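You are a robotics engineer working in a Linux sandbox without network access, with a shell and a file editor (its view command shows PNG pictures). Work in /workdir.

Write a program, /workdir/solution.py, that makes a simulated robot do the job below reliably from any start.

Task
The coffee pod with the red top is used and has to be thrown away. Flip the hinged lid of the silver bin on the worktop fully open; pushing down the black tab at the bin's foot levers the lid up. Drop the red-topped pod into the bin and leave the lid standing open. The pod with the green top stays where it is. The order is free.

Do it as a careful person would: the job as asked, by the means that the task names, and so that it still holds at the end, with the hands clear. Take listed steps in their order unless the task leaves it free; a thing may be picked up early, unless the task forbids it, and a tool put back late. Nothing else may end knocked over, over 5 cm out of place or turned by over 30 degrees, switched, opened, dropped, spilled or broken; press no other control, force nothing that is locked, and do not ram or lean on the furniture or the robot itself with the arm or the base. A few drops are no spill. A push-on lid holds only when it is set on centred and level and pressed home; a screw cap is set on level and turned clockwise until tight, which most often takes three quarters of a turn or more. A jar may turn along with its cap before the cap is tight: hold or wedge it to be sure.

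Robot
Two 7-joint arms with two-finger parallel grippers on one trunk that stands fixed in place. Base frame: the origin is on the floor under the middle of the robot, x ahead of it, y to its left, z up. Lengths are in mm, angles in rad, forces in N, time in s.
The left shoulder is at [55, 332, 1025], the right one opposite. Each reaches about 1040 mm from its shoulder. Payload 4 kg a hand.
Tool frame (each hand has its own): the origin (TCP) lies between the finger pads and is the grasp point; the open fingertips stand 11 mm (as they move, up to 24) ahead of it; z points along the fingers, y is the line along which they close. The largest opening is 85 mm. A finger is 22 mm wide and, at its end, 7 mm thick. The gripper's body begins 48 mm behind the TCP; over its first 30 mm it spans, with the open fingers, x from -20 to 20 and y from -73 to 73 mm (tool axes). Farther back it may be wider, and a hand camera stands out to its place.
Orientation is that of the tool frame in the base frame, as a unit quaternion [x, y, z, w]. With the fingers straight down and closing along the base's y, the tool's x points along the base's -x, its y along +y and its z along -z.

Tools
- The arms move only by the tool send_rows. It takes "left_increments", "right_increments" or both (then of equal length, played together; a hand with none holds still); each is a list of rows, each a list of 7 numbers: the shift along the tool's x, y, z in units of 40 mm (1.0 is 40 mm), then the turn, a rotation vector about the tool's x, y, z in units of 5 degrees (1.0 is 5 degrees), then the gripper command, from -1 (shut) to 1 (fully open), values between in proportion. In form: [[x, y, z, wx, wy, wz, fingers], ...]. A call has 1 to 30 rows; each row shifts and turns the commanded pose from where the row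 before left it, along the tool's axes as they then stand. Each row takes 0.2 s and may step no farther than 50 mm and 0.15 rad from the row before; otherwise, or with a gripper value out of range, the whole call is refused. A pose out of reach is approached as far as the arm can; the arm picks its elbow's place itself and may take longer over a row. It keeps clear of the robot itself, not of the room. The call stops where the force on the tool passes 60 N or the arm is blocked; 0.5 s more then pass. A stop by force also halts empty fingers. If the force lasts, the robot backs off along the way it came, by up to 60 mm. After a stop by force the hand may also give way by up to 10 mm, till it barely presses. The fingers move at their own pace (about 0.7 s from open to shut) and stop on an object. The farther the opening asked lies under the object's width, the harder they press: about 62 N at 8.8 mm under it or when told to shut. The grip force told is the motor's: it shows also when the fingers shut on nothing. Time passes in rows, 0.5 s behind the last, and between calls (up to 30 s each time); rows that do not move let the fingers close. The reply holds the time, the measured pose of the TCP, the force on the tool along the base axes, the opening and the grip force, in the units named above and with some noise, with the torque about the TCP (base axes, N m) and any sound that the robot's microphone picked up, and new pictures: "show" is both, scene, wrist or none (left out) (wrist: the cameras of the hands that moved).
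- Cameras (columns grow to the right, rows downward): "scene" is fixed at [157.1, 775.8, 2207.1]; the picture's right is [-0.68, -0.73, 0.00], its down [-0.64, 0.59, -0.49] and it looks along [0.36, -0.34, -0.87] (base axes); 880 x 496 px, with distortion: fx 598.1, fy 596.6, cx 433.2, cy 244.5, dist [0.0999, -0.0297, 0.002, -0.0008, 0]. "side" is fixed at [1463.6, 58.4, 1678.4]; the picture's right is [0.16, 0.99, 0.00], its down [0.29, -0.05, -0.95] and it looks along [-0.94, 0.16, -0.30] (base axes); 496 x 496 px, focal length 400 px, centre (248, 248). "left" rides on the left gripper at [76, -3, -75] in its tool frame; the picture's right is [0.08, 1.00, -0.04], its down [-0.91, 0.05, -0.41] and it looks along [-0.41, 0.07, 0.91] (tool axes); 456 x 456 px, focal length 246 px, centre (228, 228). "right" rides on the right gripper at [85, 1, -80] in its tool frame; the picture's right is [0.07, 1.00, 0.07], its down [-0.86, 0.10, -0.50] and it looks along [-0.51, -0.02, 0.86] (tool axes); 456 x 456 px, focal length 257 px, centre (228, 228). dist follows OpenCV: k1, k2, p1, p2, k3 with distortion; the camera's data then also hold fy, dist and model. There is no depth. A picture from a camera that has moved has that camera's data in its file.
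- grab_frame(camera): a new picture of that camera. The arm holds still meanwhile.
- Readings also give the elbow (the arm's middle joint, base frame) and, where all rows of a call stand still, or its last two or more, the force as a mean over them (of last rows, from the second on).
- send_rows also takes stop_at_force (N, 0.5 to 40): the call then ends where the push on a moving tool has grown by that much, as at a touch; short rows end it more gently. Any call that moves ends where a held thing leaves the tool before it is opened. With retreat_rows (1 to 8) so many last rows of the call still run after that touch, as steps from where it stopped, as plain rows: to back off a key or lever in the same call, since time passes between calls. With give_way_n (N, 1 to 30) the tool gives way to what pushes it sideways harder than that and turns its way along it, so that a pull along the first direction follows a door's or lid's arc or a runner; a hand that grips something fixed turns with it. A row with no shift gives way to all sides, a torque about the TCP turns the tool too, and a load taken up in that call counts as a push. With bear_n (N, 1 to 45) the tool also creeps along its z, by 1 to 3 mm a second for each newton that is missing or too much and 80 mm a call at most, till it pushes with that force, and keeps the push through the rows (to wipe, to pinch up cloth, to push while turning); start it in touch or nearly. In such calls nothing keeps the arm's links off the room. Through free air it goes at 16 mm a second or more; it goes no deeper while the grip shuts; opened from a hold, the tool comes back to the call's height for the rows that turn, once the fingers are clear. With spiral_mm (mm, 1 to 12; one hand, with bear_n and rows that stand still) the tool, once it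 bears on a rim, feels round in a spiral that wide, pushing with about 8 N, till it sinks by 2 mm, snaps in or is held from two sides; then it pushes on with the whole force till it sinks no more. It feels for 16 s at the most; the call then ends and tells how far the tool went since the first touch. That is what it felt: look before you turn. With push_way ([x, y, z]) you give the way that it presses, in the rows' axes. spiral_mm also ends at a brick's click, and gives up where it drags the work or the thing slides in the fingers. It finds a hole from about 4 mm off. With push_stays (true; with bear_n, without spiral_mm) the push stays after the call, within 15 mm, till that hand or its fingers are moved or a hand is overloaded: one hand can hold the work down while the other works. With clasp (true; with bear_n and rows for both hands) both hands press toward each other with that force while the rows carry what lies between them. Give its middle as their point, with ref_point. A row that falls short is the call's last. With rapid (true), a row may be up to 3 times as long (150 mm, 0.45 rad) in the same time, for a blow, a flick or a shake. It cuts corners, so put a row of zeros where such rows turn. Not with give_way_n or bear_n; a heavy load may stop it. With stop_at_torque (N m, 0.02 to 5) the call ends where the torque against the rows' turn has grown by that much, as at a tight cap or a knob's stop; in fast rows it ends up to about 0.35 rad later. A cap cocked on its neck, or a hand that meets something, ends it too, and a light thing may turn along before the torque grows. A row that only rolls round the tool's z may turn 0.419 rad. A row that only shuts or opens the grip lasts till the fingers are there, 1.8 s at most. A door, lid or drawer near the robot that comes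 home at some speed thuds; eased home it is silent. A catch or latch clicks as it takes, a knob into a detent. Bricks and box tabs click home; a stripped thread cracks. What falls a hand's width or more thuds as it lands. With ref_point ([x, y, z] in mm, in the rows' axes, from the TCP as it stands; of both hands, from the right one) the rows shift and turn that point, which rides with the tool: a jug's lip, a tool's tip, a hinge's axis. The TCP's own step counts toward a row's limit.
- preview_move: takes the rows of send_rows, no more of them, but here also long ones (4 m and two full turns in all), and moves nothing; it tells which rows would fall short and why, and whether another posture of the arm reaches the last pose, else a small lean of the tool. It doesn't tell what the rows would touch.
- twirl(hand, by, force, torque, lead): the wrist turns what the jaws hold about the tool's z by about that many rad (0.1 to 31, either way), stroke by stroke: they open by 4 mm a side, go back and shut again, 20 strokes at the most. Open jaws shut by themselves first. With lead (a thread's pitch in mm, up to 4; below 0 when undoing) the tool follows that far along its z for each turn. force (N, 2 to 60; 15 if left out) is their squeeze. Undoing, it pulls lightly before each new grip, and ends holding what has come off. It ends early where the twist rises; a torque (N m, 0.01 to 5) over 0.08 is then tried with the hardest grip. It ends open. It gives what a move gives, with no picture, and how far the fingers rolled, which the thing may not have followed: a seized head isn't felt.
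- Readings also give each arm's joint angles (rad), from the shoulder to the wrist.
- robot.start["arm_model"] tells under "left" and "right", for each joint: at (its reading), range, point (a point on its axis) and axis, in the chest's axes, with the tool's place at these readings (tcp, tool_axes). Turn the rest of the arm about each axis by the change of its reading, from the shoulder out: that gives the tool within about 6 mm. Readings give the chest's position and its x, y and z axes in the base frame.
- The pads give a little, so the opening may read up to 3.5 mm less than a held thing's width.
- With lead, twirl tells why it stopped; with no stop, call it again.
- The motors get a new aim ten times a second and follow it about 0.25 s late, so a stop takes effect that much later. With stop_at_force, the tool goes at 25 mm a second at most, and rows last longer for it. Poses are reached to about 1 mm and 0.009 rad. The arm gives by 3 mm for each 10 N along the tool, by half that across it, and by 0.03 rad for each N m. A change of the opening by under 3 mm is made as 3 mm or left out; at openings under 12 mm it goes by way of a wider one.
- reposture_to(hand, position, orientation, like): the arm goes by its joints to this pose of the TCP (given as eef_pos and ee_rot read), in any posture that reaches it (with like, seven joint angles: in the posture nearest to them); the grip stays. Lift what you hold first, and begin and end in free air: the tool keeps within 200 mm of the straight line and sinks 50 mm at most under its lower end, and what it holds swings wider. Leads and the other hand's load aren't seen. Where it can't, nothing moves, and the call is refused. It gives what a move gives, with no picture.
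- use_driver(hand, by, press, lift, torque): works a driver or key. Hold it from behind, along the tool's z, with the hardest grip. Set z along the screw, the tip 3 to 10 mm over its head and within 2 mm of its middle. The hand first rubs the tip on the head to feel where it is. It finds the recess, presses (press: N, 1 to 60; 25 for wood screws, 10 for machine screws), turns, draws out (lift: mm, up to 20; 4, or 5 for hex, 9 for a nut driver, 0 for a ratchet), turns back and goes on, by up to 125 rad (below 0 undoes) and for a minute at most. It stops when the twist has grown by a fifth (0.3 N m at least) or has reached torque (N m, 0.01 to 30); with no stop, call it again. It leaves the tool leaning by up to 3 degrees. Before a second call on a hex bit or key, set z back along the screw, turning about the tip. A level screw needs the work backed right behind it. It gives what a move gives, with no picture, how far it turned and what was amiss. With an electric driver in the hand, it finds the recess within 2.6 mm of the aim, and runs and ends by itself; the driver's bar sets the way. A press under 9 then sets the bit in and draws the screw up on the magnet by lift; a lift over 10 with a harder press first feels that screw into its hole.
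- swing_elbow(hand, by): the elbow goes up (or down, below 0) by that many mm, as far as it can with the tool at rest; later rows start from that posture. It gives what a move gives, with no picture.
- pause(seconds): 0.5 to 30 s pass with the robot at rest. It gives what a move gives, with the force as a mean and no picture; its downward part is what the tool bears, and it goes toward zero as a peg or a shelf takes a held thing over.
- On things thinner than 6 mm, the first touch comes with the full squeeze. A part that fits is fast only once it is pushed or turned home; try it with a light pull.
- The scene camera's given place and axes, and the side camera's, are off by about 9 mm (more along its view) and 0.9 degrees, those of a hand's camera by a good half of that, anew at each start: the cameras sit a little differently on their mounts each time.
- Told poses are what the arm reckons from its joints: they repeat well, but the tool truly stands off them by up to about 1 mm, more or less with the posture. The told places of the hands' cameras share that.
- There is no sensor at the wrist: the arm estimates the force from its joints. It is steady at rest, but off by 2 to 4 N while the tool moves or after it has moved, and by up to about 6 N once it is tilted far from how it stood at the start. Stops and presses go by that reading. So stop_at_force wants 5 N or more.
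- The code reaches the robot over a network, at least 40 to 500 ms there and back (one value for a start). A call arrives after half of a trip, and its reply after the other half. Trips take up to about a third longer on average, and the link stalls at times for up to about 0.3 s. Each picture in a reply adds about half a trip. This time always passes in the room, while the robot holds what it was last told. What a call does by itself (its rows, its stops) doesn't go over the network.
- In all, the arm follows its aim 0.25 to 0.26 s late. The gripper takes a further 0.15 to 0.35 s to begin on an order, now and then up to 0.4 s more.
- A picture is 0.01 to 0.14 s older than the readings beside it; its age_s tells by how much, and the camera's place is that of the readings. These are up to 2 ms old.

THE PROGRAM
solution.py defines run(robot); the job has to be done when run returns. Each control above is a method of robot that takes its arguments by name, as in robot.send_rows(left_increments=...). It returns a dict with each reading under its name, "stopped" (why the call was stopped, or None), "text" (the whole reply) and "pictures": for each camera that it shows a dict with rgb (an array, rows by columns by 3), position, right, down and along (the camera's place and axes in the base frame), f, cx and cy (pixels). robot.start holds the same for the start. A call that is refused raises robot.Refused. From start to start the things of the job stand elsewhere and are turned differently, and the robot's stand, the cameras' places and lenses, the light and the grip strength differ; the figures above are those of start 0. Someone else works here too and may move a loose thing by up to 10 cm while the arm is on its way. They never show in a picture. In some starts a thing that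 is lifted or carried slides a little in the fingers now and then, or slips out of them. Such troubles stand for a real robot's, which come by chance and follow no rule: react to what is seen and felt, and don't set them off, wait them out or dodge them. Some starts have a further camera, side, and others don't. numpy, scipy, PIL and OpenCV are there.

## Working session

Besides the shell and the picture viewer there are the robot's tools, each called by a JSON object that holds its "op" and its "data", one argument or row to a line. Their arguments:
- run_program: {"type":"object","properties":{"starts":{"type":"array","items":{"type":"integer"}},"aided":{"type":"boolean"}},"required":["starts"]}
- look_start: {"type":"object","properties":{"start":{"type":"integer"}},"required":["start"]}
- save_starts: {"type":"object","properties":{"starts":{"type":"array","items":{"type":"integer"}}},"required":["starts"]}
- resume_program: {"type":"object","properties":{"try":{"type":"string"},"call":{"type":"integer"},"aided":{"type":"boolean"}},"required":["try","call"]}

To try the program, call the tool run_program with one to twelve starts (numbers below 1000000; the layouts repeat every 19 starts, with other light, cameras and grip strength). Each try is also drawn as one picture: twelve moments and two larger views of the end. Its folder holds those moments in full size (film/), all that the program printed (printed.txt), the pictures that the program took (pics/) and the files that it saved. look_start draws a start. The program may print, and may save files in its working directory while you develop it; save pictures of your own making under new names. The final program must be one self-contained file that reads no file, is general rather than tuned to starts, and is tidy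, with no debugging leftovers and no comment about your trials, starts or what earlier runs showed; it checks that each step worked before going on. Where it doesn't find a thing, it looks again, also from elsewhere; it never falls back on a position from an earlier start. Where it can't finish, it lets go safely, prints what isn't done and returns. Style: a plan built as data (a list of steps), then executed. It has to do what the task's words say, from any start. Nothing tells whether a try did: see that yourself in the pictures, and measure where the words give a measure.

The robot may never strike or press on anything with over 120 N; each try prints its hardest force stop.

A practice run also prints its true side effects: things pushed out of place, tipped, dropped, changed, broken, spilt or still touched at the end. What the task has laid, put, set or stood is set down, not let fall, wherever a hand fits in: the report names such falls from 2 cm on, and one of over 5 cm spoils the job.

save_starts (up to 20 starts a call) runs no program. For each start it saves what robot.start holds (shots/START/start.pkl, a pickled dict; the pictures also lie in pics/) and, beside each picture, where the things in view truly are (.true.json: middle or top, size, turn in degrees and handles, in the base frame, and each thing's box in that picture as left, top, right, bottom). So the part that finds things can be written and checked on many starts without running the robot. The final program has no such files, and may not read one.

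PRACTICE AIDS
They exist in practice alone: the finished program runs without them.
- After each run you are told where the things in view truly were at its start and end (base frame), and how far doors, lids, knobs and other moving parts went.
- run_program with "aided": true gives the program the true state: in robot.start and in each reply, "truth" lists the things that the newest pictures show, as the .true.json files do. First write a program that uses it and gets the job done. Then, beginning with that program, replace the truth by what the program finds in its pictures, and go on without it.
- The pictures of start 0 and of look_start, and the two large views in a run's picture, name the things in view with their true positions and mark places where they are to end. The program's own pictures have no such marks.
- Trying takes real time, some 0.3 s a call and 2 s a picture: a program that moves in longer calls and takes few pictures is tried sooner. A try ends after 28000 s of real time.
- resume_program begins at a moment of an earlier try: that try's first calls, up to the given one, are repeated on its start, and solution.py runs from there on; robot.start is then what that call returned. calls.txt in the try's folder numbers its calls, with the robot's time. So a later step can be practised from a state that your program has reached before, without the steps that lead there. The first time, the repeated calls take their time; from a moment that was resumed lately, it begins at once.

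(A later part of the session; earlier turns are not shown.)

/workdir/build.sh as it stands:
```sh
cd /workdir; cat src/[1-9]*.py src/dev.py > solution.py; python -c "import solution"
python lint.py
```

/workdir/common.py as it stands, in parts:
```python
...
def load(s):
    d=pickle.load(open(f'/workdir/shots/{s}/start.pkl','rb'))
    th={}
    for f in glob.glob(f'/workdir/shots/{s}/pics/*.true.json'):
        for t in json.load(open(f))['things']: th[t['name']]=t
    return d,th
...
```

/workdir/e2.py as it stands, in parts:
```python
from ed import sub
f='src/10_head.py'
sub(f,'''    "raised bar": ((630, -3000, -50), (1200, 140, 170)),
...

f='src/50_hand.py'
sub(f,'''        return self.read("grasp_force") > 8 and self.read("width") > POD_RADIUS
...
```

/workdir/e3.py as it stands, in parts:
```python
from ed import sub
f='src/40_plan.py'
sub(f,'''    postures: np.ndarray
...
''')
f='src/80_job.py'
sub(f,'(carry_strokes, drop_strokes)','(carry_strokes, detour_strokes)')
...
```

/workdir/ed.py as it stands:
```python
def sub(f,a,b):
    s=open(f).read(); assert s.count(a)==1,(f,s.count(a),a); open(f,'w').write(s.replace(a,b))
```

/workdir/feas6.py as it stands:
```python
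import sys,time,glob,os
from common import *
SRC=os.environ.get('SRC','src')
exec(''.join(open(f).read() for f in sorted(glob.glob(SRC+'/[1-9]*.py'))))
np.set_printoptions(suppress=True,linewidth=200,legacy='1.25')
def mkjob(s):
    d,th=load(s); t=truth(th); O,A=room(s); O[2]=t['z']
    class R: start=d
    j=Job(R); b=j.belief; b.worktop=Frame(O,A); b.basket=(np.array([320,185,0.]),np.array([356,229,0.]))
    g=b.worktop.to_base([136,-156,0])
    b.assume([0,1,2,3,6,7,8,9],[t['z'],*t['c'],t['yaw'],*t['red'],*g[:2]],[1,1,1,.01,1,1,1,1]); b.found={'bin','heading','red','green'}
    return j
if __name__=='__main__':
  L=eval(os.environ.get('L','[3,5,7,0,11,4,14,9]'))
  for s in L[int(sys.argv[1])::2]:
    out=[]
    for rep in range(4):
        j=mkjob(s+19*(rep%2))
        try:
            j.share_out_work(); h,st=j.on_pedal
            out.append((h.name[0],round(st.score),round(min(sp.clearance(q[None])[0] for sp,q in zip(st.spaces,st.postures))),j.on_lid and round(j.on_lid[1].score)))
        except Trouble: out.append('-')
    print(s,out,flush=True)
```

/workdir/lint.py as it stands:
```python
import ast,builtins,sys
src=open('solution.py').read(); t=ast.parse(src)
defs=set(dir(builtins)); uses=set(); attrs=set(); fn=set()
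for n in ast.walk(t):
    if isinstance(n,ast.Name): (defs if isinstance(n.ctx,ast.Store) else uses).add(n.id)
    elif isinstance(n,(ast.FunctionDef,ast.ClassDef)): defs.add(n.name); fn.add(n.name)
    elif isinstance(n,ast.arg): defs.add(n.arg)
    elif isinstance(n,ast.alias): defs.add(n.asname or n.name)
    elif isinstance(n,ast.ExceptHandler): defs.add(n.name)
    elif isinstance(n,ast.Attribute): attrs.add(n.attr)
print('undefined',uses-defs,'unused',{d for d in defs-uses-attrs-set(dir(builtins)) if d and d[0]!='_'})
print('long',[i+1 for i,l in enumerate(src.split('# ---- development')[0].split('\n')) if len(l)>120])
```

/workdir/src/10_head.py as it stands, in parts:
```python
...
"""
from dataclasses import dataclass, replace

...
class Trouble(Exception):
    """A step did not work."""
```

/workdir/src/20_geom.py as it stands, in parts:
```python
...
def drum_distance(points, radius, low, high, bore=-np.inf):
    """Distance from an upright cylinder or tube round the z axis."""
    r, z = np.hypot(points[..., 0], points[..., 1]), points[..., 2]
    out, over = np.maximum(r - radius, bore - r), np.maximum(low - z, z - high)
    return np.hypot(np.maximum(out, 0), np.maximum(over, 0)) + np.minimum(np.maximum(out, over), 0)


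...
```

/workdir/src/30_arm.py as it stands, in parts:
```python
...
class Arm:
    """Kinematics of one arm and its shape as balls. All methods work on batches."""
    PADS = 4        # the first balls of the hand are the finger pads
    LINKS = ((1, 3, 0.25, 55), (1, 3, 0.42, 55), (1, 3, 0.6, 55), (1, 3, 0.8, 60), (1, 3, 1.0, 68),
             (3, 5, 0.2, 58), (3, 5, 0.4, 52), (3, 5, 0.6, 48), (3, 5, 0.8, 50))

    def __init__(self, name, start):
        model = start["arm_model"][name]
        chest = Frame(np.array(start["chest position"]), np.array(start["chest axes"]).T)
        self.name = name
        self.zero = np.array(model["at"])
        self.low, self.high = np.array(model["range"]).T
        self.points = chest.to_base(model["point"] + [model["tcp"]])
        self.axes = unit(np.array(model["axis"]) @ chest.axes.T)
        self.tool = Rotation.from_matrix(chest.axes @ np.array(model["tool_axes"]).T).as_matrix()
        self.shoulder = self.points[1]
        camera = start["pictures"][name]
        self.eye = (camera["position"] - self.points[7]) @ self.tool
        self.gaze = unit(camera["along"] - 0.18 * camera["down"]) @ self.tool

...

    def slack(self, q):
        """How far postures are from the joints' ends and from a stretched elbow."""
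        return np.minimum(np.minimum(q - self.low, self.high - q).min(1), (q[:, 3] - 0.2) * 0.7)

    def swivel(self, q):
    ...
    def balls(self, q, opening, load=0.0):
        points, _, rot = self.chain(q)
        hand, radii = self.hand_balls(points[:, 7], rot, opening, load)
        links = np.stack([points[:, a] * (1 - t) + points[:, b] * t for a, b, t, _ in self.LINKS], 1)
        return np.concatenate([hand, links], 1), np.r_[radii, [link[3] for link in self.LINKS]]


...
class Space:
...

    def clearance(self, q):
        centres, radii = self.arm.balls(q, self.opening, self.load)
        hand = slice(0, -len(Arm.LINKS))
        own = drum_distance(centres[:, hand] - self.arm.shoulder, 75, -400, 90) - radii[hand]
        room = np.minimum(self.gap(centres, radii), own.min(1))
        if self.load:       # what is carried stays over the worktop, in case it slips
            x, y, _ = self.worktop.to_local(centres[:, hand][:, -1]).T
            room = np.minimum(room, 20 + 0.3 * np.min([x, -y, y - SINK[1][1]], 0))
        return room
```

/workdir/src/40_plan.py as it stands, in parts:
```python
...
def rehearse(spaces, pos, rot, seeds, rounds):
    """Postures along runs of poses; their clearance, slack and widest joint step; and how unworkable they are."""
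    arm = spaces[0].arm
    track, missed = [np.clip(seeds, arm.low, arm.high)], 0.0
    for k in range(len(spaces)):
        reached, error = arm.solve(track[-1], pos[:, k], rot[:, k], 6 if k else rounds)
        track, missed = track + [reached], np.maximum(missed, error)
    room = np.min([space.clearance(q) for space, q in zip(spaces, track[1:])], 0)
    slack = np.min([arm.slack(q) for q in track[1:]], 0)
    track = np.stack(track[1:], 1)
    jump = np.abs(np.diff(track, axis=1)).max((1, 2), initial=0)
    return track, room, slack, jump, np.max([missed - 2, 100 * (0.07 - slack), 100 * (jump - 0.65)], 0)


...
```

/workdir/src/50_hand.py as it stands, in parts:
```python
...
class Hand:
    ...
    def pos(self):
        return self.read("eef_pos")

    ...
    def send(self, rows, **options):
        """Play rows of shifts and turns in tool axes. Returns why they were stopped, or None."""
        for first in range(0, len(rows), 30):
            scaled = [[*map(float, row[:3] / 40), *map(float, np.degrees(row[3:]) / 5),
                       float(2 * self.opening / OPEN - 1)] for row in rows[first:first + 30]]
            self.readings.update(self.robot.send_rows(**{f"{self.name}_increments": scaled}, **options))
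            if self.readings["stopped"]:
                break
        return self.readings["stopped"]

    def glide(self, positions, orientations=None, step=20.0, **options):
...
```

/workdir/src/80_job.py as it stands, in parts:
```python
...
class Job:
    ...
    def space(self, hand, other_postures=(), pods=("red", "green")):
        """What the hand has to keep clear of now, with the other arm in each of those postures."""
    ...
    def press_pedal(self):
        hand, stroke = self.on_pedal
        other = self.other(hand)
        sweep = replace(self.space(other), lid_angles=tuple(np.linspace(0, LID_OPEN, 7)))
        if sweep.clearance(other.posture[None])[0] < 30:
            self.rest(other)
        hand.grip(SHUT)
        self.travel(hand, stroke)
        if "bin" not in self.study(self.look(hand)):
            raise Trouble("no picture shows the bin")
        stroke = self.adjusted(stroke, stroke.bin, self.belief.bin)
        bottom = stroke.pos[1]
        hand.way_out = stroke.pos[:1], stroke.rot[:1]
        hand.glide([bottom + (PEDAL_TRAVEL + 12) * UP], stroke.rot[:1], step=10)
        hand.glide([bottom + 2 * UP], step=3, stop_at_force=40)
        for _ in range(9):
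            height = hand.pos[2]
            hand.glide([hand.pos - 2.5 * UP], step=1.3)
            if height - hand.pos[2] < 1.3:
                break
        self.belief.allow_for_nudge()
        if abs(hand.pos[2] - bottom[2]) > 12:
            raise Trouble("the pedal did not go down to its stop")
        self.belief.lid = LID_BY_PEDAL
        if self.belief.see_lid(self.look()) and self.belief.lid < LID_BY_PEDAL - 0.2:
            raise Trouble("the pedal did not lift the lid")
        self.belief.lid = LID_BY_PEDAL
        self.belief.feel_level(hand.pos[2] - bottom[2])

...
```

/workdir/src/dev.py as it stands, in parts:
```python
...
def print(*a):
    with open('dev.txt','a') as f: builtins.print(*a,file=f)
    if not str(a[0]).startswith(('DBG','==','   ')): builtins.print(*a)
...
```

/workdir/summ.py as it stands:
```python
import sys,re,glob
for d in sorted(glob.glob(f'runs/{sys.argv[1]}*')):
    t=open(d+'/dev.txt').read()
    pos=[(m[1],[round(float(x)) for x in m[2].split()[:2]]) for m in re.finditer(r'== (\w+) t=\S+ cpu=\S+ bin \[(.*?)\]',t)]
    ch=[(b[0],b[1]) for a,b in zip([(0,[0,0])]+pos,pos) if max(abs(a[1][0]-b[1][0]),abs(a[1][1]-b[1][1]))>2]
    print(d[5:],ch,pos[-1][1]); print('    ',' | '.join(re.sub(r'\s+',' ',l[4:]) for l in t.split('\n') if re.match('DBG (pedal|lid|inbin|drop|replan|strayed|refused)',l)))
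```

```bash
cd /workdir && python - <<'E'
from common import *
print(load(0)[0]['arm_model']['left']['range'],load(0)[0]['arm_model']['right']['range'])
from ed import sub
sub('src/30_arm.py','''    LINKS = ((1, 3, 0.25, 55), (1, 3, 0.42, 55), (1, 3, 0.6, 55), (1, 3, 0.8, 60), (1, 3, 1.0, 68),
             (3, 5, 0.2, 58), (3, 5, 0.4, 52), (3, 5, 0.6, 48), (3, 5, 0.8, 50))
''','''    # The balls of the upper arm and the forearm: between which joints, how far along, and their radii.
    LINKS = ((1, 3, 0.25, 55), (1, 3, 0.42, 55), (1, 3, 0.6, 57), (1, 3, 0.8, 66), (1, 3, 1.0, 78),
             (3, 5, 0.2, 63), (3, 5, 0.4, 52), (3, 5, 0.6, 48), (3, 5, 0.8, 50))
''')
sub('src/30_arm.py','''    def slack(self, q):
        """How far postures are from the joints' ends and from a stretched elbow."""
        return np.minimum(np.minimum(q - self.low, self.high - q).min(1), (q[:, 3] - 0.2) * 0.7)
''','''    def to_ends(self, q):
        return np.minimum(q - self.low, self.high - q).min(1)

    def slack(self, q):
        """How far postures are from the joints' ends and from a stretched elbow."""
        return np.minimum(self.to_ends(q), (q[:, 3] - 0.2) * 0.7)

    def sway(self, q):
        """How far each link may stray in rows, where the arm moves its elbow to get away from a joint's end."""
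        shares = [t if b == 3 else 1 - t for _, b, t, _ in self.LINKS]
        return np.outer(np.clip(200 * (0.6 - self.to_ends(q)), 10, 45), shares)
''')
sub('src/30_arm.py','''    def clearance(self, q):
        centres, radii = self.arm.balls(q, self.opening, self.load)
        hand = slice(0, -len(Arm.LINKS))
        own = drum_distance(centres[:, hand] - self.arm.shoulder, 75, -400, 90) - radii[hand]
''','''    def clearance(self, q, in_rows=False):
        centres, radii = self.arm.balls(q, self.opening, self.load)
        hand = slice(0, len(radii) - len(Arm.LINKS))
        own = drum_distance(centres[:, hand] - self.arm.shoulder, 75, -400, 90) - radii[hand]
        if in_rows:
            radii = radii + np.pad(self.arm.sway(q), ((0, 0), (hand.stop, 0)))
''')
sub('src/40_plan.py','''    room = np.min([space.clearance(q) for space, q in zip(spaces, track[1:])], 0)''','''    room = np.min([space.clearance(q, in_rows=k > 0) for k, (space, q) in enumerate(zip(spaces, track[1:]))], 0)''')
sub('src/50_hand.py','''            if self.readings["stopped"]:
                break
        return self.readings["stopped"]
''','''            stopped = self.readings["stopped"]
            self.stop_leaning()
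            if stopped:
                return stopped
        return None

    def leans(self):
        """Whether the last reply told of this arm's links touching something."""
        return any(f"the {self.name} " in line and "leant on" in line for line in self.readings["text"].splitlines())

    def stop_leaning(self):
        if self.leans():
            with suppress(self.robot.Refused):
                self.robot.swing_elbow(hand=self.name, by=30)
            self.readings.update(self.robot.pause(seconds=0.5))
''')
sub('src/10_head.py','from dataclasses','from contextlib import suppress\nfrom dataclasses')
sub('src/80_job.py','''        if abs(hand.pos[2] - bottom[2]) > 12:
''','''        if hand.leans():
            raise Trouble(f"the {hand.name} arm touches something on its way to the pedal")
        if abs(hand.pos[2] - bottom[2]) > 12:
''')
E
sed -i 's/j.on_lid and round(j.on_lid\[1\].score)))/j.on_lid and round(j.on_lid[1].score),st.postures[1,0].round(1),h.arm.swivel(st.postures[1:2])[0].round(2)))/' feas6.py
time L="[3,5,7,0,11,4,14,10]" sh par.sh feas6.py; sort -n v/b.txt
```

```text
[[-3.05433, 3.05433], [-2.19911, 2.19911], [-3.05433, 3.05433], [0.03491, 2.53073], [-3.05433, 3.05433], [-2.04204, 2.04204], [-3.05433, 3.05433]] [[-3.05433, 3.05433], [-2.19911, 2.19911], [-3.05433, 3.05433], [0.03491, 2.53073], [-3.05433, 3.05433], [-2.04204, 2.04204], [-3.05433, 3.05433]]
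0 [('l', -1, 7, None, -1.2, 0.44), ('l', 15, 9, None, -1.3, 0.39), ('l', 8, 6, None, -1.2, 0.32), ('l', 8, 7, None, -1.1, 0.22)]
3 [('l', 37, 19, 42, -0.2, 0.02), ('l', 38, 21, 38, 0.1, 0.2), ('l', 37, 19, 43, -0.1, 0.08), ('l', 35, 19, 37, 0.1, 0.41)]
4 [('r', 33, 17, 73, 1.1, 0.14), ('r', 32, 15, 77, 1.1, 0.21), ('r', 30, 15, 75, 1.1, 0.27), ('r', 33, 13, 77, 1.1, 0.24)]
5 [('l', 37, 19, 56, 0.2, 0.19), ('l', 37, 20, 61, 0.2, 0.12), ('l', 37, 20, 62, 0.2, 0.28), ('r', 29, 14, 67, 1.0, 0.37)]
7 [('l', 2, 7, None, 0.0, 0.03), ('l', 0, 10, None, 0.1, 0.14), ('l', -2, 8, None, 0.1, 0.13), ('l', -5, 7, None, -0.0, 0.13)]
10 [('l', 17, 8, 64, 0.9, 0.32), ('r', 31, 19, 46, 0.0, 0.26), ('r', 32, 19, 46, 0.2, 0.19), ('l', 16, 9, 68, 0.8, 0.16)]
11 [('r', 8, 12, None, 0.4, 0.41), ('r', 15, 12, None, 0.2, 0.16), ('r', 16, 9, None, 0.2, 0.12), ('r', 18, 12, None, 0.1, 0.1)]
14 [('r', 39, 19, 70, 0.9, 0.07), ('l', 37, 21, 70, 0.0, 0.1), ('r', 40, 18, 69, 1.0, 0.22), ('l', 39, 19, 70, 0.0, 0.01)]
real	3m28.054s
user	5m53.185s
sys	0m2.004s
```

```bash
cd /workdir && grep -n -E " (5[5-9]|6[0-9])\.[0-9]" runs/027_start402/calls.txt | cut -c1-120; cat > solution.py <<'E'
def run(robot):
    def say(r): print([l for l in r['text'].splitlines() if ':' not in l or 'left_elbow' in l or 'left_eef' in l], r['stopped'])
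    say(robot.pause(seconds=0.5))
    say(robot.swing_elbow(hand='left', by=30))
    say(robot.pause(seconds=0.5))
    try: say(robot.swing_elbow(hand='left', by=30))
    except robot.Refused as e: print('refused', e)
    say(robot.pause(seconds=0.5))
E
```

```text
28:28 56.4 s send_rows
29:29 57.4 s send_rows
30:30 58.4 s send_rows
31:31 59.3 s send_rows
32:32 60.3 s send_rows
33:33 61.3 s send_rows
34:34 61.4 s grab_frame
35:35 61.5 s grab_frame
36:36 66.9 s send_rows
37:37 69.2 s reposture_to
```

{"op": "resume_program", "data": {
  "try": "027_start402",
  "call": 33
}}

```text
start 402: the program ran to its end; ended at 67 s after 5 calls; force stops 0; side effects: trash can pedal is still touched; picture: runs/028_start402/film.png
truly, at the start (base frame, mm): trash can lid middle [730.0, 80.0, 1283.0], turned to -0.0 degrees (shut 0.0, open 94.0); dark roast pod middle [846.0, -138.0, 942.0], turned 144.0 degrees; house blend pod middle [551.0, 201.0, 942.0], turned -38.0 degrees; trash can pedal middle [761.0, 226.0, 959.0], turned to -0.0 degrees (shut 0.0, open 6.0)
truly, at the end (base frame, mm): trash can lid middle [710.0, -10.0, 1392.0], turned to 68.2 degrees (shut 0.0, open 94.0); dark roast pod middle [846.0, -138.0, 942.0], turned 144.0 degrees; trash can top [730.0, 79.0, 944.0], turned 168.0 degrees; trash can pedal middle [761.0, 225.0, 932.0], turned to 6.5 degrees (shut 0.0, open 6.0); trash can middle [730.0, 79.0, 1093.0], turned 168.0 degrees; house blend pod middle [551.0, 201.0, 942.0], turned -38.0 degrees; peninsula top drawer middle [762.0, 141.0, 733.0], slid to 0.0 (shut 0.0, open 410.0); phone charger middle [849.0, 466.0, 978.0], turned -38.0 degrees; phone charger cord middle [1041.0, 443.0, 926.0]; phone charger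 plug middle [1156.0, 436.0, 980.0], turned -38.0 degrees
truly, parts that move: trash can lid turns from 0 (shut) to 94 (open) degrees: -0 at the start, -0 to 68.2 on the way, 68.2 at the end; trash can pedal turns from 0 (shut) to 6 (open) degrees: -0 at the start, -0 to 6.5 on the way, 6.5 at the end; peninsula top drawer slides from 0 (shut) to 410 (open) mm: 0 at the start, 0 to 0 on the way, 0 at the end
['left_eef_pos: [761.3, 241.6, 960.0]', 'left_elbow: [356.1, 448.9, 1299.1]', 'the left upper arm leant on something, up to 13 N'] None
['left_eef_pos: [761.4, 241.8, 959.9]', 'left_elbow: [356.9, 402.0, 1315.0]', 'the left upper arm leant on something, up to 13 N'] None
['left_eef_pos: [761.4, 241.7, 959.9]', 'left_elbow: [357.1, 401.0, 1314.9]'] None
['left_eef_pos: [761.4, 241.7, 959.9]', 'left_elbow: [357.1, 401.0, 1314.9]'] None
['left_eef_pos: [761.4, 241.7, 959.9]', 'left_elbow: [357.1, 401.0, 1314.9]'] None
```

```bash
cd /workdir && sh build.sh && python summ.py 027 | cut -c1-260; grep -n "== share\|== inspect\|== find_b" runs/027_start425/dev.txt | cut -c1-220; python -c "
for s in range(437,476): print(s,s%19,end='; ')"
```

```text
undefined set() unused set()
long []
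027_start399 [('find_bin', [533, 582]), ('inspect_bin', [534, 585])] [535, 584]
     pedal -2.7 | lid None [ 0.2 0.8 -0.5] [-0.8 1.2 2.8] | inbin True
027_start400 [('find_bin', [646, 205]), ('inspect_bin', [649, 208]), ('pick_up_pod', [648, 214])] [648, 214]
     pedal 0.1 | lid None [-0.1 0.3 0.1] [-2.1 0.7 0.5] | inbin True
027_start402 [('find_bin', [730, 82])] [728, 82]
     pedal 0.8 | lid None [-0.3 0.4 -0.2] [4.6 0.1 2.5] | inbin True
027_start403 [('find_bin', [724, 64])] [722, 64]
     pedal 1.4 | lid None [0.1 0.5 0.3] [-2.1 -3.7 -4.5] | inbin True
027_start404 [('find_bin', [756, -91]), ('inspect_bin', [753, -92])] [750, -90]
     pedal 3.2 | lid None [-0.2 0.9 0.1] [0.4 0.9 2. ] | inbin True
027_start406 [('find_bin', [757, 13]), ('inspect_bin', [750, 17]), ('press_pedal', [751, 14])] [751, 14]
     pedal -3.6 | lid None [ 0.2 -0.2 -0.3] [ 1. 0.8 -0.2] | inbin True
027_start408 [('find_bin', [541, -464])] [540, -463]
     pedal 2.4 | lid None [0.3 0.4 0.2] [ 2. -1.6 -0.4] | inbin True
027_start409 [('find_bin', [708, 118])] [709, 115]
     pedal 0.3 | lid None [-0.3 0. 0.8] [-1.3 3.7 -0.1] | inbin False | inbin False
027_start410 [('find_bin', [802, -595]), ('inspect_bin', [801, -589])] [799, -588]
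     pedal 2.9 | lid None [0.1 0.3 0.2] [-0.2 1. -1.2] | inbin True
027_start413 [('find_bin', [736, -30]), ('inspect_bin', [739, -34])] [739, -34]
     pedal -0.9 | lid None [-0.2 0.1 -0.5] [-0.4 1.8 -3.2] | inbin False | inbin False
027_start421 [('find_bin', [726, 82]), ('inspect_bin', [726, 77]), ('press_pedal', [730, 79])] [730, 80]
     pedal 2.3 | lid None [0.3 0.1 0. ] [ 0.5 0.8 -2.2] | inbin True
027_start425 [('find_bin', [749, 15])] [750, 14]
     pedal -1.2 | lid None [-0. 0.2 0.1] [1.9 0.4 0.2] | inbin False | inbin False
3:== find_bin t=0.0 cpu=7.6 bin [749.   15.  909.6] 34.4 0.989 sd 8.8 lid 0.0 red [ 867.3 -240.5] ['bin', 'green', 'heading', 'red'] [312. 169. 348. 245.] [None, None, None] 
6:== inspect_bin t=20.2 cpu=4.1 bin [748.5  15.6 906.5] 34.5 0.992 sd 5.5 lid 0.0 red [ 867.5 -239.9] ['bin', 'green', 'heading', 'red'] [312. 169. 348. 245.] [None, None, None] 
7:== find_basket t=20.2 cpu=0.3 bin [748.5  15.6 906.5] 34.5 0.992 sd 5.5 lid 0.0 red [ 867.5 -239.9] ['bin', 'green', 'heading', 'red'] [328. 173. 340. 201.] [None, None, None] 
8:== share_out_work t=20.2 cpu=23.5 bin [748.5  15.6 906.5] 34.5 0.992 sd 5.5 lid 0.0 red [ 867.5 -239.9] ['bin', 'green', 'heading', 'red'] [328. 173. 340. 201.] [None, None, None] raised
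13:== inspect_bin t=51.3 cpu=3.9 bin [748.3  15.9 907. ] 34.6 0.991 sd 5.3 lid 0.0 red [ 867.2 -239.5] ['bin', 'green', 'heading', 'red'] [328. 173. 340. 201.] [None, None, None] 
14:== find_basket t=51.3 cpu=0.6 bin [748.3  15.9 907. ] 34.6 0.991 sd 5.3 lid 0.0 red [ 867.2 -239.5] ['bin', 'green', 'heading', 'red'] [328. 173. 340. 201.] [None, None, None] 
15:== share_out_work t=51.3 cpu=21.0 bin [748.3  15.9 907. ] 34.6 0.991 sd 5.3 lid 0.0 red [ 867.2 -239.5] ['bin', 'green', 'heading', 'red'] [328. 173. 340. 201.] [('left', -3), None, None] 
437 0; 438 1; 439 2; 440 3; 441 4; 442 5; 443 6; 444 7; 445 8; 446 9; 447 10; 448 11; 449 12; 450 13; 451 14; 452 15; 453 16; 454 17; 455 18; 456 0; 457 1; 458 2; 459 3; 460 4; 461 5; 462 6; 463 7; 464 8; 465 9; 466 10; 467 11; 468 12; 469 13; 470 14; 471 15; 472 16; 473 17; 474 18; 475 0; 
```

{"op": "run_program", "data": {
  "starts": [440,459,428,411,405,414,415,416,401,407,417,412]
}}

```text
start 440: the program ran to its end; ended at 208 s after 104 calls; force stops 0; side effects: none; picture: runs/029_start440/film.png
truly, at the start (base frame, mm): trash can lid middle [730.0, 80.0, 1283.0], turned to -0.0 degrees (shut 0.0, open 94.0); dark roast pod middle [846.0, -138.0, 942.0], turned 144.0 degrees; house blend pod middle [551.0, 201.0, 942.0], turned -38.0 degrees; trash can pedal middle [761.0, 226.0, 959.0], turned to -0.0 degrees (shut 0.0, open 6.0)
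truly, at the end (base frame, mm): trash can lid middle [698.0, -65.0, 1394.0], turned to 94.0 degrees (shut 0.0, open 94.0); dark roast pod middle [746.0, 93.0, 964.0], turned 103.0 degrees; trash can top [730.0, 79.0, 944.0], turned 168.0 degrees
truly, parts that move: trash can lid turns from 0 (shut) to 94 (open) degrees: -0 at the start, -0 to 94 on the way, 94 at the end; trash can pedal turns from 0 (shut) to 6 (open) degrees: -0 at the start, -0 to 6.5 on the way, -0 at the end; peninsula top drawer slides from 0 (shut) to 410 (open) mm: 0 at the start, 0 to 0 on the way, 0 at the end
NOTE 66.8 send_rows heard: click
NOTE 178.8 send_rows heard: thud

start 459: the program ran to its end; ended at 203 s after 104 calls; force stops 0; side effects: none; picture: runs/029_start459/film.png
truly, at the start (base frame, mm): trash can lid middle [730.0, 80.0, 1283.0], turned to -0.0 degrees (shut 0.0, open 94.0); dark roast pod middle [846.0, -138.0, 942.0], turned 144.0 degrees; house blend pod middle [551.0, 201.0, 942.0], turned -38.0 degrees; trash can pedal middle [761.0, 226.0, 959.0], turned to -0.0 degrees (shut 0.0, open 6.0)
truly, at the end (base frame, mm): trash can lid middle [698.0, -65.0, 1394.0], turned to 94.0 degrees (shut 0.0, open 94.0); dark roast pod middle [763.0, 134.0, 964.0], turned 108.0 degrees; trash can top [730.0, 79.0, 944.0], turned 168.0 degrees
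truly, parts that move: trash can lid turns from 0 (shut) to 94 (open) degrees: -0 at the start, -0 to 94 on the way, 94 at the end; trash can pedal turns from 0 (shut) to 6 (open) degrees: -0 at the start, -0 to 6.5 on the way, -0 at the end; peninsula top drawer slides from 0 (shut) to 410 (open) mm: 0 at the start, 0 to 0 on the way, 0 at the end
NOTE 55.1 send_rows heard: click
NOTE 175.6 send_rows heard: thud

start 428: the program ran to its end; ended at 242 s after 110 calls; force stops 0; side effects: none; picture: runs/029_start428/film.png
truly, at the start (base frame, mm): trash can lid middle [708.0, 117.0, 1272.0], turned to -0.0 degrees (shut 0.0, open 94.0); dark roast pod middle [910.0, -140.0, 931.0], turned 70.0 degrees; house blend pod middle [467.0, 248.0, 931.0], turned -45.0 degrees; trash can middle [707.0, 118.0, 1082.0], turned 37.0 degrees
truly, at the end (base frame, mm): trash can lid middle [618.0, 236.0, 1383.0], turned to 94.0 degrees (shut 0.0, open 94.0); dark roast pod middle [723.0, 133.0, 953.0], turned -74.0 degrees
truly, parts that move: trash can lid turns from 0 (shut) to 94 (open) degrees: -0 at the start, -0 to 94 on the way, 94 at the end; trash can pedal turns from 0 (shut) to 6 (open) degrees: -0 at the start, -0 to 6.5 on the way, -0 at the end; peninsula top drawer slides from 0 (shut) to 410 (open) mm: 0 at the start, 0 to 0 on the way, 0 at the end
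NOTE 59.0 send_rows heard: click
pick_up_pod: the pod is not in the fingers
NOTE 227.8 send_rows heard: thud

start 411: the program ran to its end; ended at 229 s after 91 calls; force stops 0; side effects: none; picture: runs/029_start411/film.png
truly, at the start (base frame, mm): trash can lid middle [726.0, 252.0, 1287.0], turned to -0.0 degrees (shut 0.0, open 94.0); dark roast pod middle [868.0, 85.0, 946.0], turned 92.0 degrees; house blend pod middle [473.0, 280.0, 946.0], turned -40.0 degrees; trash can pedal middle [590.0, 312.0, 963.0], turned to -0.0 degrees (shut 0.0, open 6.0); trash can middle [727.0, 252.0, 1097.0], turned -114.0 degrees
truly, at the end (base frame, mm): trash can lid middle [862.0, 192.0, 1398.0], turned to 94.0 degrees (shut 0.0, open 94.0)
truly, parts that move: trash can lid turns from 0 (shut) to 94 (open) degrees: -0 at the start, -0 to 94 on the way, 94 at the end; trash can pedal turns from 0 (shut) to 6 (open) degrees: -0 at the start, -0 to 6.5 on the way, -0 at the end; peninsula top drawer slides from 0 (shut) to 410 (open) mm: 0 at the start, 0 to 0 on the way, 0 at the end
NOTE 71.6 send_rows heard: click
NOTE 197.1 send_rows heard: thud

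start 405: the program ran to its end; ended at 191 s after 109 calls; force stops 0; side effects: none; picture: runs/029_start405/film.png
truly, at the start (base frame, mm): trash can lid middle [717.0, 156.0, 1279.0], turned to -0.0 degrees (shut 0.0, open 94.0); dark roast pod middle [910.0, -157.0, 937.0], turned -119.0 degrees; house blend pod middle [462.0, 175.0, 937.0], turned -45.0 degrees; trash can pedal middle [597.0, 68.0, 955.0], turned to -0.0 degrees (shut 0.0, open 6.0); trash can middle [718.0, 156.0, 1088.0], turned -54.0 degrees
truly, at the end (base frame, mm): trash can lid middle [837.0, 244.0, 1390.0], turned to 94.0 degrees (shut 0.0, open 94.0); dark roast pod middle [651.0, 117.0, 959.0], turned -3.0 degrees
truly, parts that move: trash can lid turns from 0 (shut) to 94 (open) degrees: -0 at the start, -0 to 94 on the way, 94 at the end; trash can pedal turns from 0 (shut) to 6 (open) degrees: -0 at the start, -0 to 6.5 on the way, -0 at the end; filter tap lever turns from 0 (shut) to 60 (open) degrees: 0 at the start, 0 to 0 on the way, 0 at the end
NOTE 58.9 send_rows heard: click
NOTE 160.8 send_rows heard: thud, thud

start 414: the program ran to its end; ended at 168 s after 79 calls; force stops 0; side effects: none; picture: runs/029_start414/film.png
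truly, at the start (base frame, mm): trash can lid middle [699.0, 85.0, 1269.0], turned to -0.0 degrees (shut 0.0, open 94.0); dark roast pod middle [905.0, -167.0, 927.0], turned -127.0 degrees; house blend pod middle [485.0, 256.0, 927.0], turned -46.0 degrees; trash can pedal middle [579.0, -4.0, 945.0], turned to -0.0 degrees (shut 0.0, open 6.0); trash can middle [699.0, 86.0, 1078.0], turned -53.0 degrees
truly, at the end (base frame, mm): trash can lid middle [818.0, 174.0, 1380.0], turned to 94.0 degrees (shut 0.0, open 94.0)
truly, parts that move: trash can lid turns from 0 (shut) to 94 (open) degrees: -0 at the start, -0 to 94 on the way, 94 at the end; trash can pedal turns from 0 (shut) to 6 (open) degrees: -0 at the start, -0 to 6.5 on the way, -0 at the end; peninsula top drawer slides from 0 (shut) to 410 (open) mm: 0 at the start, 0 to 0 on the way, 0 at the end
NOTE 54.1 send_rows heard: click
NOTE 153.9 send_rows heard: thud

start 415: the program ran to its end; ended at 546 s after 252 calls; force stops 0; side effects: none; picture: runs/029_start415/film.png
truly, at the start (base frame, mm): trash can lid middle [609.0, 335.0, 1281.0], turned to -0.0 degrees (shut 0.0, open 94.0); dark roast pod middle [771.0, 71.0, 940.0], turned -178.0 degrees; trash can pedal middle [532.0, 207.0, 957.0], turned to -0.0 degrees (shut 0.0, open 6.0); trash can middle [610.0, 336.0, 1091.0], turned -31.0 degrees; house blend pod middle [509.0, 511.0, 940.0], turned -86.0 degrees
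truly, at the end (base frame, mm): trash can lid middle [686.0, 463.0, 1392.0], turned to 94.0 degrees (shut 0.0, open 94.0); dark roast pod middle [946.0, -178.0, 938.0], turned -8.0 degrees; trash can top [610.0, 336.0, 942.0], turned -31.0 degrees
truly, parts that move: trash can lid turns from 0 (shut) to 94 (open) degrees: -0 at the start, -0 to 94 on the way, 94 at the end; trash can pedal turns from 0 (shut) to 6 (open) degrees: -0 at the start, -0 to 6.5 on the way, -0 at the end; filter tap lever turns from 0 (shut) to 60 (open) degrees: 0 at the start, 0 to 0 on the way, 0 at the end; peninsula top drawer slides from 0 (shut) to 410 (open) mm: 0 at the start, 0 to 0 on the way, 0 at the end
NOTE 60.2 send_rows heard: click
drop_pod: the pod is not in the fingers
NOTE 196.8 send_rows heard: thud
drop_pod: the pod is not in the fingers
find_pod: no picture shows the red pod
find_pod: no picture shows the red pod
Not done: the red pod is not in the bin.

start 416: the program ran to its end; ended at 175 s after 78 calls; force stops 0; side effects: none; picture: runs/029_start416/film.png
truly, at the start (base frame, mm): trash can lid middle [641.0, 330.0, 1276.0], turned to -0.0 degrees (shut 0.0, open 94.0); dark roast pod middle [785.0, 25.0, 934.0], turned 174.0 degrees; trash can pedal middle [492.0, 327.0, 952.0], turned to -0.0 degrees (shut 0.0, open 6.0); house blend pod middle [521.0, 512.0, 934.0], turned -87.0 degrees; trash can middle [642.0, 330.0, 1085.0], turned -89.0 degrees
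truly, at the end (base frame, mm): trash can lid middle [790.0, 334.0, 1387.0], turned to 94.0 degrees (shut 0.0, open 94.0)
truly, parts that move: trash can lid turns from 0 (shut) to 94 (open) degrees: -0 at the start, -0 to 94 on the way, 94 at the end; trash can pedal turns from 0 (shut) to 6 (open) degrees: -0 at the start, -0 to 6.5 on the way, -0 at the end; peninsula top drawer slides from 0 (shut) to 410 (open) mm: 0 at the start, 0 to 0 on the way, 0 at the end; filter tap lever turns from 0 (shut) to 60 (open) degrees: 0 at the start, 0 to 0 on the way, 0 at the end
NOTE 51.7 send_rows heard: click
NOTE 157.7 send_rows heard: thud

start 401: the program ran to its end; ended at 171 s after 85 calls; force stops 0; side effects: none; picture: runs/029_start401/film.png
truly, at the start (base frame, mm): trash can lid middle [489.0, 517.0, 1272.0], turned to -0.0 degrees (shut 0.0, open 94.0); dark roast pod middle [703.0, 286.0, 931.0], turned -108.0 degrees; house blend pod middle [436.0, 771.0, 931.0], turned -85.0 degrees; trash can middle [489.0, 518.0, 1082.0], turned 18.0 degrees
truly, at the end (base frame, mm): trash can lid middle [444.0, 659.0, 1383.0], turned to 94.0 degrees (shut 0.0, open 94.0); trash can top [489.0, 518.0, 933.0], turned 18.0 degrees; trash can middle [489.0, 518.0, 1082.0], turned 18.0 degrees; house blend pod middle [436.0, 771.0, 931.0], turned -85.0 degrees
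truly, parts that move: trash can lid turns from 0 (shut) to 94 (open) degrees: -0 at the start, -0 to 94 on the way, 94 at the end; trash can pedal turns from 0 (shut) to 6 (open) degrees: -0 at the start, -0 to 6.5 on the way, -0 at the end; filter tap lever turns from 0 (shut) to 60 (open) degrees: 0 at the start, 0 to 0 on the way, 0 at the end; peninsula top drawer slides from 0 (shut) to 410 (open) mm: 0 at the start, 0 to 0 on the way, 0 at the end
NOTE 57.5 send_rows heard: click
NOTE 158.1 send_rows heard: thud

start 407: the program ran to its end; ended at 162 s after 78 calls; force stops 0; side effects: none; picture: runs/029_start407/film.png
truly, at the start (base frame, mm): trash can lid middle [663.0, 132.0, 1278.0], turned to -0.0 degrees (shut 0.0, open 94.0); dark roast pod middle [652.0, -278.0, 936.0], turned -25.0 degrees; house blend pod middle [549.0, 328.0, 936.0], turned -95.0 degrees; trash can pedal middle [517.0, 161.0, 953.0], turned to -0.0 degrees (shut 0.0, open 6.0); trash can middle [664.0, 132.0, 1087.0], turned -101.0 degrees
truly, at the end (base frame, mm): trash can lid middle [809.0, 103.0, 1388.0], turned to 94.0 degrees (shut 0.0, open 94.0)
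truly, parts that move: trash can lid turns from 0 (shut) to 94 (open) degrees: -0 at the start, -0 to 94 on the way, 94 at the end; trash can pedal turns from 0 (shut) to 6 (open) degrees: -0 at the start, -0 to 6.5 on the way, -0 at the end; peninsula top drawer slides from 0 (shut) to 410 (open) mm: 0 at the start, 0 to 0 on the way, 0 at the end
NOTE 46.1 send_rows heard: click
NOTE 145.7 send_rows heard: thud

start 417: the program ran to its end; ended at 148 s after 76 calls; force stops 0; side effects: none; picture: runs/029_start417/film.png
truly, at the start (base frame, mm): trash can lid middle [663.0, 31.0, 1285.0], turned to -0.0 degrees (shut 0.0, open 94.0); dark roast pod middle [583.0, -185.0, 943.0], turned 174.0 degrees; house blend pod middle [581.0, 398.0, 943.0], turned -97.0 degrees; trash can pedal middle [552.0, -68.0, 960.0], turned to -0.0 degrees (shut 0.0, open 6.0); trash can middle [664.0, 32.0, 1094.0], turned -48.0 degrees
truly, at the end (base frame, mm): trash can lid middle [775.0, 130.0, 1395.0], turned to 94.0 degrees (shut 0.0, open 94.0)
truly, parts that move: trash can lid turns from 0 (shut) to 94 (open) degrees: -0 at the start, -0 to 94 on the way, 94 at the end; trash can pedal turns from 0 (shut) to 6 (open) degrees: -0 at the start, -0 to 6.5 on the way, -0 at the end; filter tap lever turns from 0 (shut) to 60 (open) degrees: 0 at the start, 0 to 0 on the way, 0 at the end; peninsula top drawer slides from 0 (shut) to 410 (open) mm: 0 at the start, 0 to 0 on the way, 0 at the end
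NOTE 47.0 send_rows heard: click
NOTE 137.2 send_rows heard: thud

start 412: the program ran to its end; ended at 159 s after 80 calls; force stops 0; side effects: none; picture: runs/029_start412/film.png
truly, at the start (base frame, mm): trash can lid middle [624.0, 390.0, 1270.0], turned to -0.0 degrees (shut 0.0, open 94.0); dark roast pod middle [717.0, 103.0, 929.0], turned 110.0 degrees; trash can pedal middle [478.0, 361.0, 946.0], turned to -0.0 degrees (shut 0.0, open 6.0); trash can middle [625.0, 391.0, 1080.0], turned -79.0 degrees; house blend pod middle [504.0, 654.0, 929.0], turned -88.0 degrees
truly, at the end (base frame, mm): trash can lid middle [770.0, 420.0, 1381.0], turned to 94.0 degrees (shut 0.0, open 94.0); trash can pedal middle [478.0, 361.0, 946.0], turned to -0.0 degrees (shut 0.0, open 6.0); house blend pod middle [504.0, 654.0, 929.0], turned -88.0 degrees
truly, parts that move: trash can lid turns from 0 (shut) to 94 (open) degrees: -0 at the start, -0 to 94 on the way, 94 at the end; trash can pedal turns from 0 (shut) to 6 (open) degrees: -0 at the start, -0 to 6.5 on the way, -0 at the end; peninsula top drawer slides from 0 (shut) to 410 (open) mm: 0 at the start, 0 to 0 on the way, 0 at the end; filter tap lever turns from 0 (shut) to 60 (open) degrees: 0 at the start, 0 to 0 on the way, 0 at the end
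NOTE 47.2 send_rows heard: click
NOTE 146.3 send_rows heard: thud
```

```bash
cd /workdir && sed -n '/== find_pod/,$p' runs/029_start415/dev.txt | grep -v "study" | sed -E "s/bin \[.*lid [0-9.]+ //; s/\['bin.*'red'\] \[[^]]*\]//" | cut -c1-170 | head -110
```

```text
== find_pod t=94.3 cpu=0.9 red [770.9  70.5]  [('right', 43), ('left', 85), None] 
== choose_grasp t=94.3 cpu=20.4 red [770.9  70.5]  [('right', 43), ('left', 85), ('left', 46)] 
   travel right [ 366. -382. 1134.] 176 t=126.5 cpu=0.1 
DBG grip 85.0 84.8 0.1
   travel left [ 742.   79. 1022.] 46 t=138.2 cpu=0.2 
DBG grip 38.4 46.0 17.1
DBG grip 33.4 47.2 27.0
== pick_up_pod t=151.7 cpu=1.8 red [770.9  71.2]  [('right', 43), ('left', 85), ('left', 46)] 
DBG grip 28.4 28.3 0.1
== drop_pod t=155.2 cpu=0.0 red [770.9  71.2]  [('right', 43), ('left', 85), ('left', 46)] raised
drop_pod: the pod is not in the fingers
== let_go t=155.2 cpu=0.0 red [770.9  71.2]  [('right', 43), ('left', 85), ('left', 46)] 
== let_go t=155.2 cpu=0.0 red [770.9  71.2]  [('right', 43), ('left', 85), ('left', 46)] 
   fallen ['left'] (array([749.92666021,  17.60000048, 918.81928448]), 0.27817377151513284)
== find_pod t=155.2 cpu=1.4 red [749.9  17.6]  [('right', 43), ('left', 85), ('left', 46)] 
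== choose_grasp t=155.2 cpu=20.2 red [749.9  17.6]  [('right', 43), ('left', 85), ('left', 52)] 
DBG grip 85.0 84.8 0.0
   travel left [ 719.   32. 1021.] 52 t=182.7 cpu=0.0 
   fallen ['left'] (array([748.27544258,  16.61218023, 918.81928448]), 0.2953781154961358)
DBG grip 38.4 56.5 28.8
== pick_up_pod t=194.0 cpu=1.3 red [748.3  16.6]  [('right', 43), ('left', 85), ('left', 52)] 
NOTE 196.8 send_rows heard: thud
DBG grip 33.4 33.6 0.1
DBG grip 28.4 28.3 0.0
== drop_pod t=199.9 cpu=0.0 red [748.3  16.6]  [('right', 43), ('left', 85), ('left', 52)] raised
drop_pod: the pod is not in the fingers
== let_go t=199.9 cpu=0.0 red [748.3  16.6]  [('right', 43), ('left', 85), ('left', 52)] 
== let_go t=199.9 cpu=0.0 red [748.3  16.6]  [('right', 43), ('left', 85), ('left', 52)] 
   fallen ['left'] (array([ 734.18276211, -166.36883779,  918.81928448]), -0.22558564536922407)
   fallen ['scene', 'side'] (array([557.64790948, 657.57752158, 918.81928448]), -0.1897425750742537)
   fallen ['left'] (array([ 734.18276211, -166.36883779,  918.81928448]), -0.22558564536922407)
   travel left [ 487.   78. 1146.] 64 t=207.6 cpu=0.0 
   fallen ['left'] (array([382.46699263,  89.58067758, 918.81928448]), -0.09125851106119304)
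   travel left [ 482.  354. 1335.] 47 t=221.0 cpu=0.2 
DBG inbin False
   fallen ['left'] (array([382.46699263,  89.58067758, 918.81928448]), -0.09067409157068657)
   travel left [ 536.  589. 1141.] 62 t=232.5 cpu=0.1 
   fallen ['left'] (array([399.3400967 , 638.39212629, 918.81928448]), -0.09282940774539788)
   fallen ['left'] (array([399.3400967 , 638.39212629, 918.81928448]), -0.09282940774539788)
   travel left [ 337.  620. 1144.] 64 t=239.9 cpu=0.0 
   fallen ['left'] (array([379.36445619, 641.69456155, 918.81928448]), -0.048809911594488165)
   fallen ['left'] (array([379.36445619, 641.69456155, 918.81928448]), -0.048809911594488165)
   travel right [ 381.   33. 1136.] 62 t=249.6 cpu=0.0 
   fallen ['right'] (array([371.84012762, 200.34926235, 918.81928448]), -0.16529757291885552)
   fallen ['right'] (array([371.84012762, 200.34926235, 918.81928448]), -0.16529757291885552)
   travel right [ 378. -392. 1121.] 179 t=257.6 cpu=0.0 
   travel left [ 791.  202. 1095.] 27 t=273.0 cpu=0.6 
   fallen ['left'] (array([1022.49085396,  371.34993732,  918.81928448]), -0.2565079632080399)
   fallen ['left'] (array([1022.49085396,  371.34993732,  918.81928448]), -0.2565079632080399)
   travel left [ 857.  -25. 1074.] 30 t=280.3 cpu=0.0 
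   fallen ['left'] (array([1070.18134427, -266.0545156 ,  918.81928448]), -0.10932851233281282)
   fallen ['left'] (array([1070.18134427, -266.0545156 ,  918.81928448]), -0.10932851233281282)
   travel left [ 840.  -79. 1166.] -14 t=288.1 cpu=0.0 
   fallen ['left'] (array([1070.66916108, -231.47874835,  918.81928448]), -0.2675106672905354)
   fallen ['left'] (array([1070.66916108, -231.47874835,  918.81928448]), -0.2675106672905354)
   travel left [ 745.  631. 1115.] 39 t=305.1 cpu=0.5 
   fallen ['left'] (array([1015.37617214,  413.54275485,  918.81928448]), -0.28046362197761493)
   fallen ['left'] (array([1015.37617214,  413.54275485,  918.81928448]), -0.28046362197761493)
   travel right [ 427. -331. 1111.] 62 t=314.9 cpu=0.0 
   fallen ['right'] (array([ 440.15745544, -152.00789629,  918.81928448]), -0.06851568869283647)
   fallen ['right'] (array([ 440.15745544, -152.00789629,  918.81928448]), -0.06851568869283647)
   travel right [ 388. -265. 1108.] 65 t=320.8 cpu=0.0 
   fallen ['right'] (array([ 434.18181494, -148.70546103,  918.81928448]), -0.06073224008676703)
   fallen ['right'] (array([ 434.18181494, -148.70546103,  918.81928448]), -0.06073224008676703)
   travel left [ 307.  642. 1140.] 62 t=332.5 cpu=0.2 
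   fallen ['left'] (array([377.7034307 , 652.62385495, 918.81928448]), -0.0685981167655407)
   fallen ['left'] (array([377.7034307 , 652.62385495, 918.81928448]), -0.0685981167655407)
   travel right [ 718.  170. 1067.] 35 t=343.2 cpu=0.0 
   fallen ['right'] (array([1011.17861084,  375.29141047,  918.81928448]), -0.2270052693881796)
   travel left [ 478.  340. 1337.] 46 t=353.5 cpu=0.1 
DBG inbin False
== find_pod t=353.5 cpu=37.8 red [748.3  16.6]  [('right', 43), ('left', 85), ('left', 52)] raised
find_pod: no picture shows the red pod
== let_go t=353.5 cpu=0.0 red [748.3  16.6]  [('right', 43), ('left', 85), ('left', 52)] 
   fallen ['left'] (array([561.1577139 , 685.88739282, 918.81928448]), -0.25685165310599817)
   fallen ['scene', 'side'] (array([558.26258786, 651.61168894, 918.81928448]), -0.17152394422432243)
   fallen ['left'] (array([561.1577139 , 685.88739282, 918.81928448]), -0.25685165310599817)
   travel right [ 683.  -48. 1122.] 60 t=364.3 cpu=0.0 
   fallen ['right'] (array([ 747.17058236, -162.02005542,  918.81928448]), -0.16266302428864934)
   travel left [ 492.  345. 1336.] 51 t=370.0 cpu=0.0 
DBG inbin False
   fallen ['right'] (array([ 747.17058236, -162.02005542,  918.81928448]), -0.16266464067662367)
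   travel left [ 524.  603. 1144.] 63 t=379.6 cpu=0.1 
   fallen ['left'] (array([381.35229706, 352.68143463, 918.81928448]), -0.17487132842609943)
   fallen ['left'] (array([381.35229706, 352.68143463, 918.81928448]), -0.17487132842609943)
   travel right [ 376.  288. 1133.] 61 t=390.0 cpu=0.1 
   fallen ['right'] (array([408.39627915, 207.69567283, 918.81928448]), -0.10761576293967276)
   fallen ['right'] (array([408.39627915, 207.69567283, 918.81928448]), -0.10761576293967276)
   travel right [ 503. -165. 1125.] 60 t=397.6 cpu=0.0 
   fallen ['right'] (array([373.23525709, 176.39798135, 918.81928448]), -0.26088716610493234)
   fallen ['right'] (array([373.23525709, 176.39798135, 918.81928448]), -0.26088716610493234)
   travel right [ 379.  125. 1129.] 62 t=405.0 cpu=0.0 
   fallen ['right'] (array([410.67436179, 115.91490831, 918.81928448]), -0.17358860334241516)
   fallen ['right'] (array([410.67436179, 115.91490831, 918.81928448]), -0.17358860334241516)
   travel right [ 345. -406. 1146.] 177 t=414.9 cpu=0.0 
   travel left [ 804.  212. 1096.] 28 t=427.5 cpu=0.8 
   fallen ['left'] (array([1027.88598344,  357.39865632,  918.81928448]), -0.12578340261550292)
   fallen ['left'] (array([1027.88598344,  357.39865632,  918.81928448]), -0.12578340261550292)
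   travel left [ 859.   -9. 1074.] 31 t=434.8 cpu=0.0 
   fallen ['left'] (array([1072.53012664, -281.04233585,  918.81928448]), -0.15998758948580555)
   fallen ['left'] (array([1072.53012664, -281.04233585,  918.81928448]), -0.15998758948580555)
   travel left [ 840.  -80. 1163.] -18 t=442.7 cpu=0.0 
   fallen ['left'] (array([1072.76185529, -253.40566985,  918.81928448]), -0.27679624296410876)
   fallen ['left'] (array([1072.76185529, -253.40566985,  918.81928448]), -0.27679624296410876)
   travel left [ 771.  642. 1098.] 42 t=460.2 cpu=0.4 
   fallen ['left'] (array([1007.84200822,  377.93044835,  918.81928448]), -0.1985131603825761)
   fallen ['left'] (array([1007.84200822,  377.93044835,  918.81928448]), -0.1985131603825761)
   travel left [ 861.  263. 1064.] 16 t=479.7 cpu=0.6 
   fallen ['left'] (array([1012.34199791,  534.611403  ,  918.81928448]), -0.24766755359465142)
   fallen ['left'] (array([1012.34199791,  534.611403  ,  918.81928448]), -0.24766755359465142)
```

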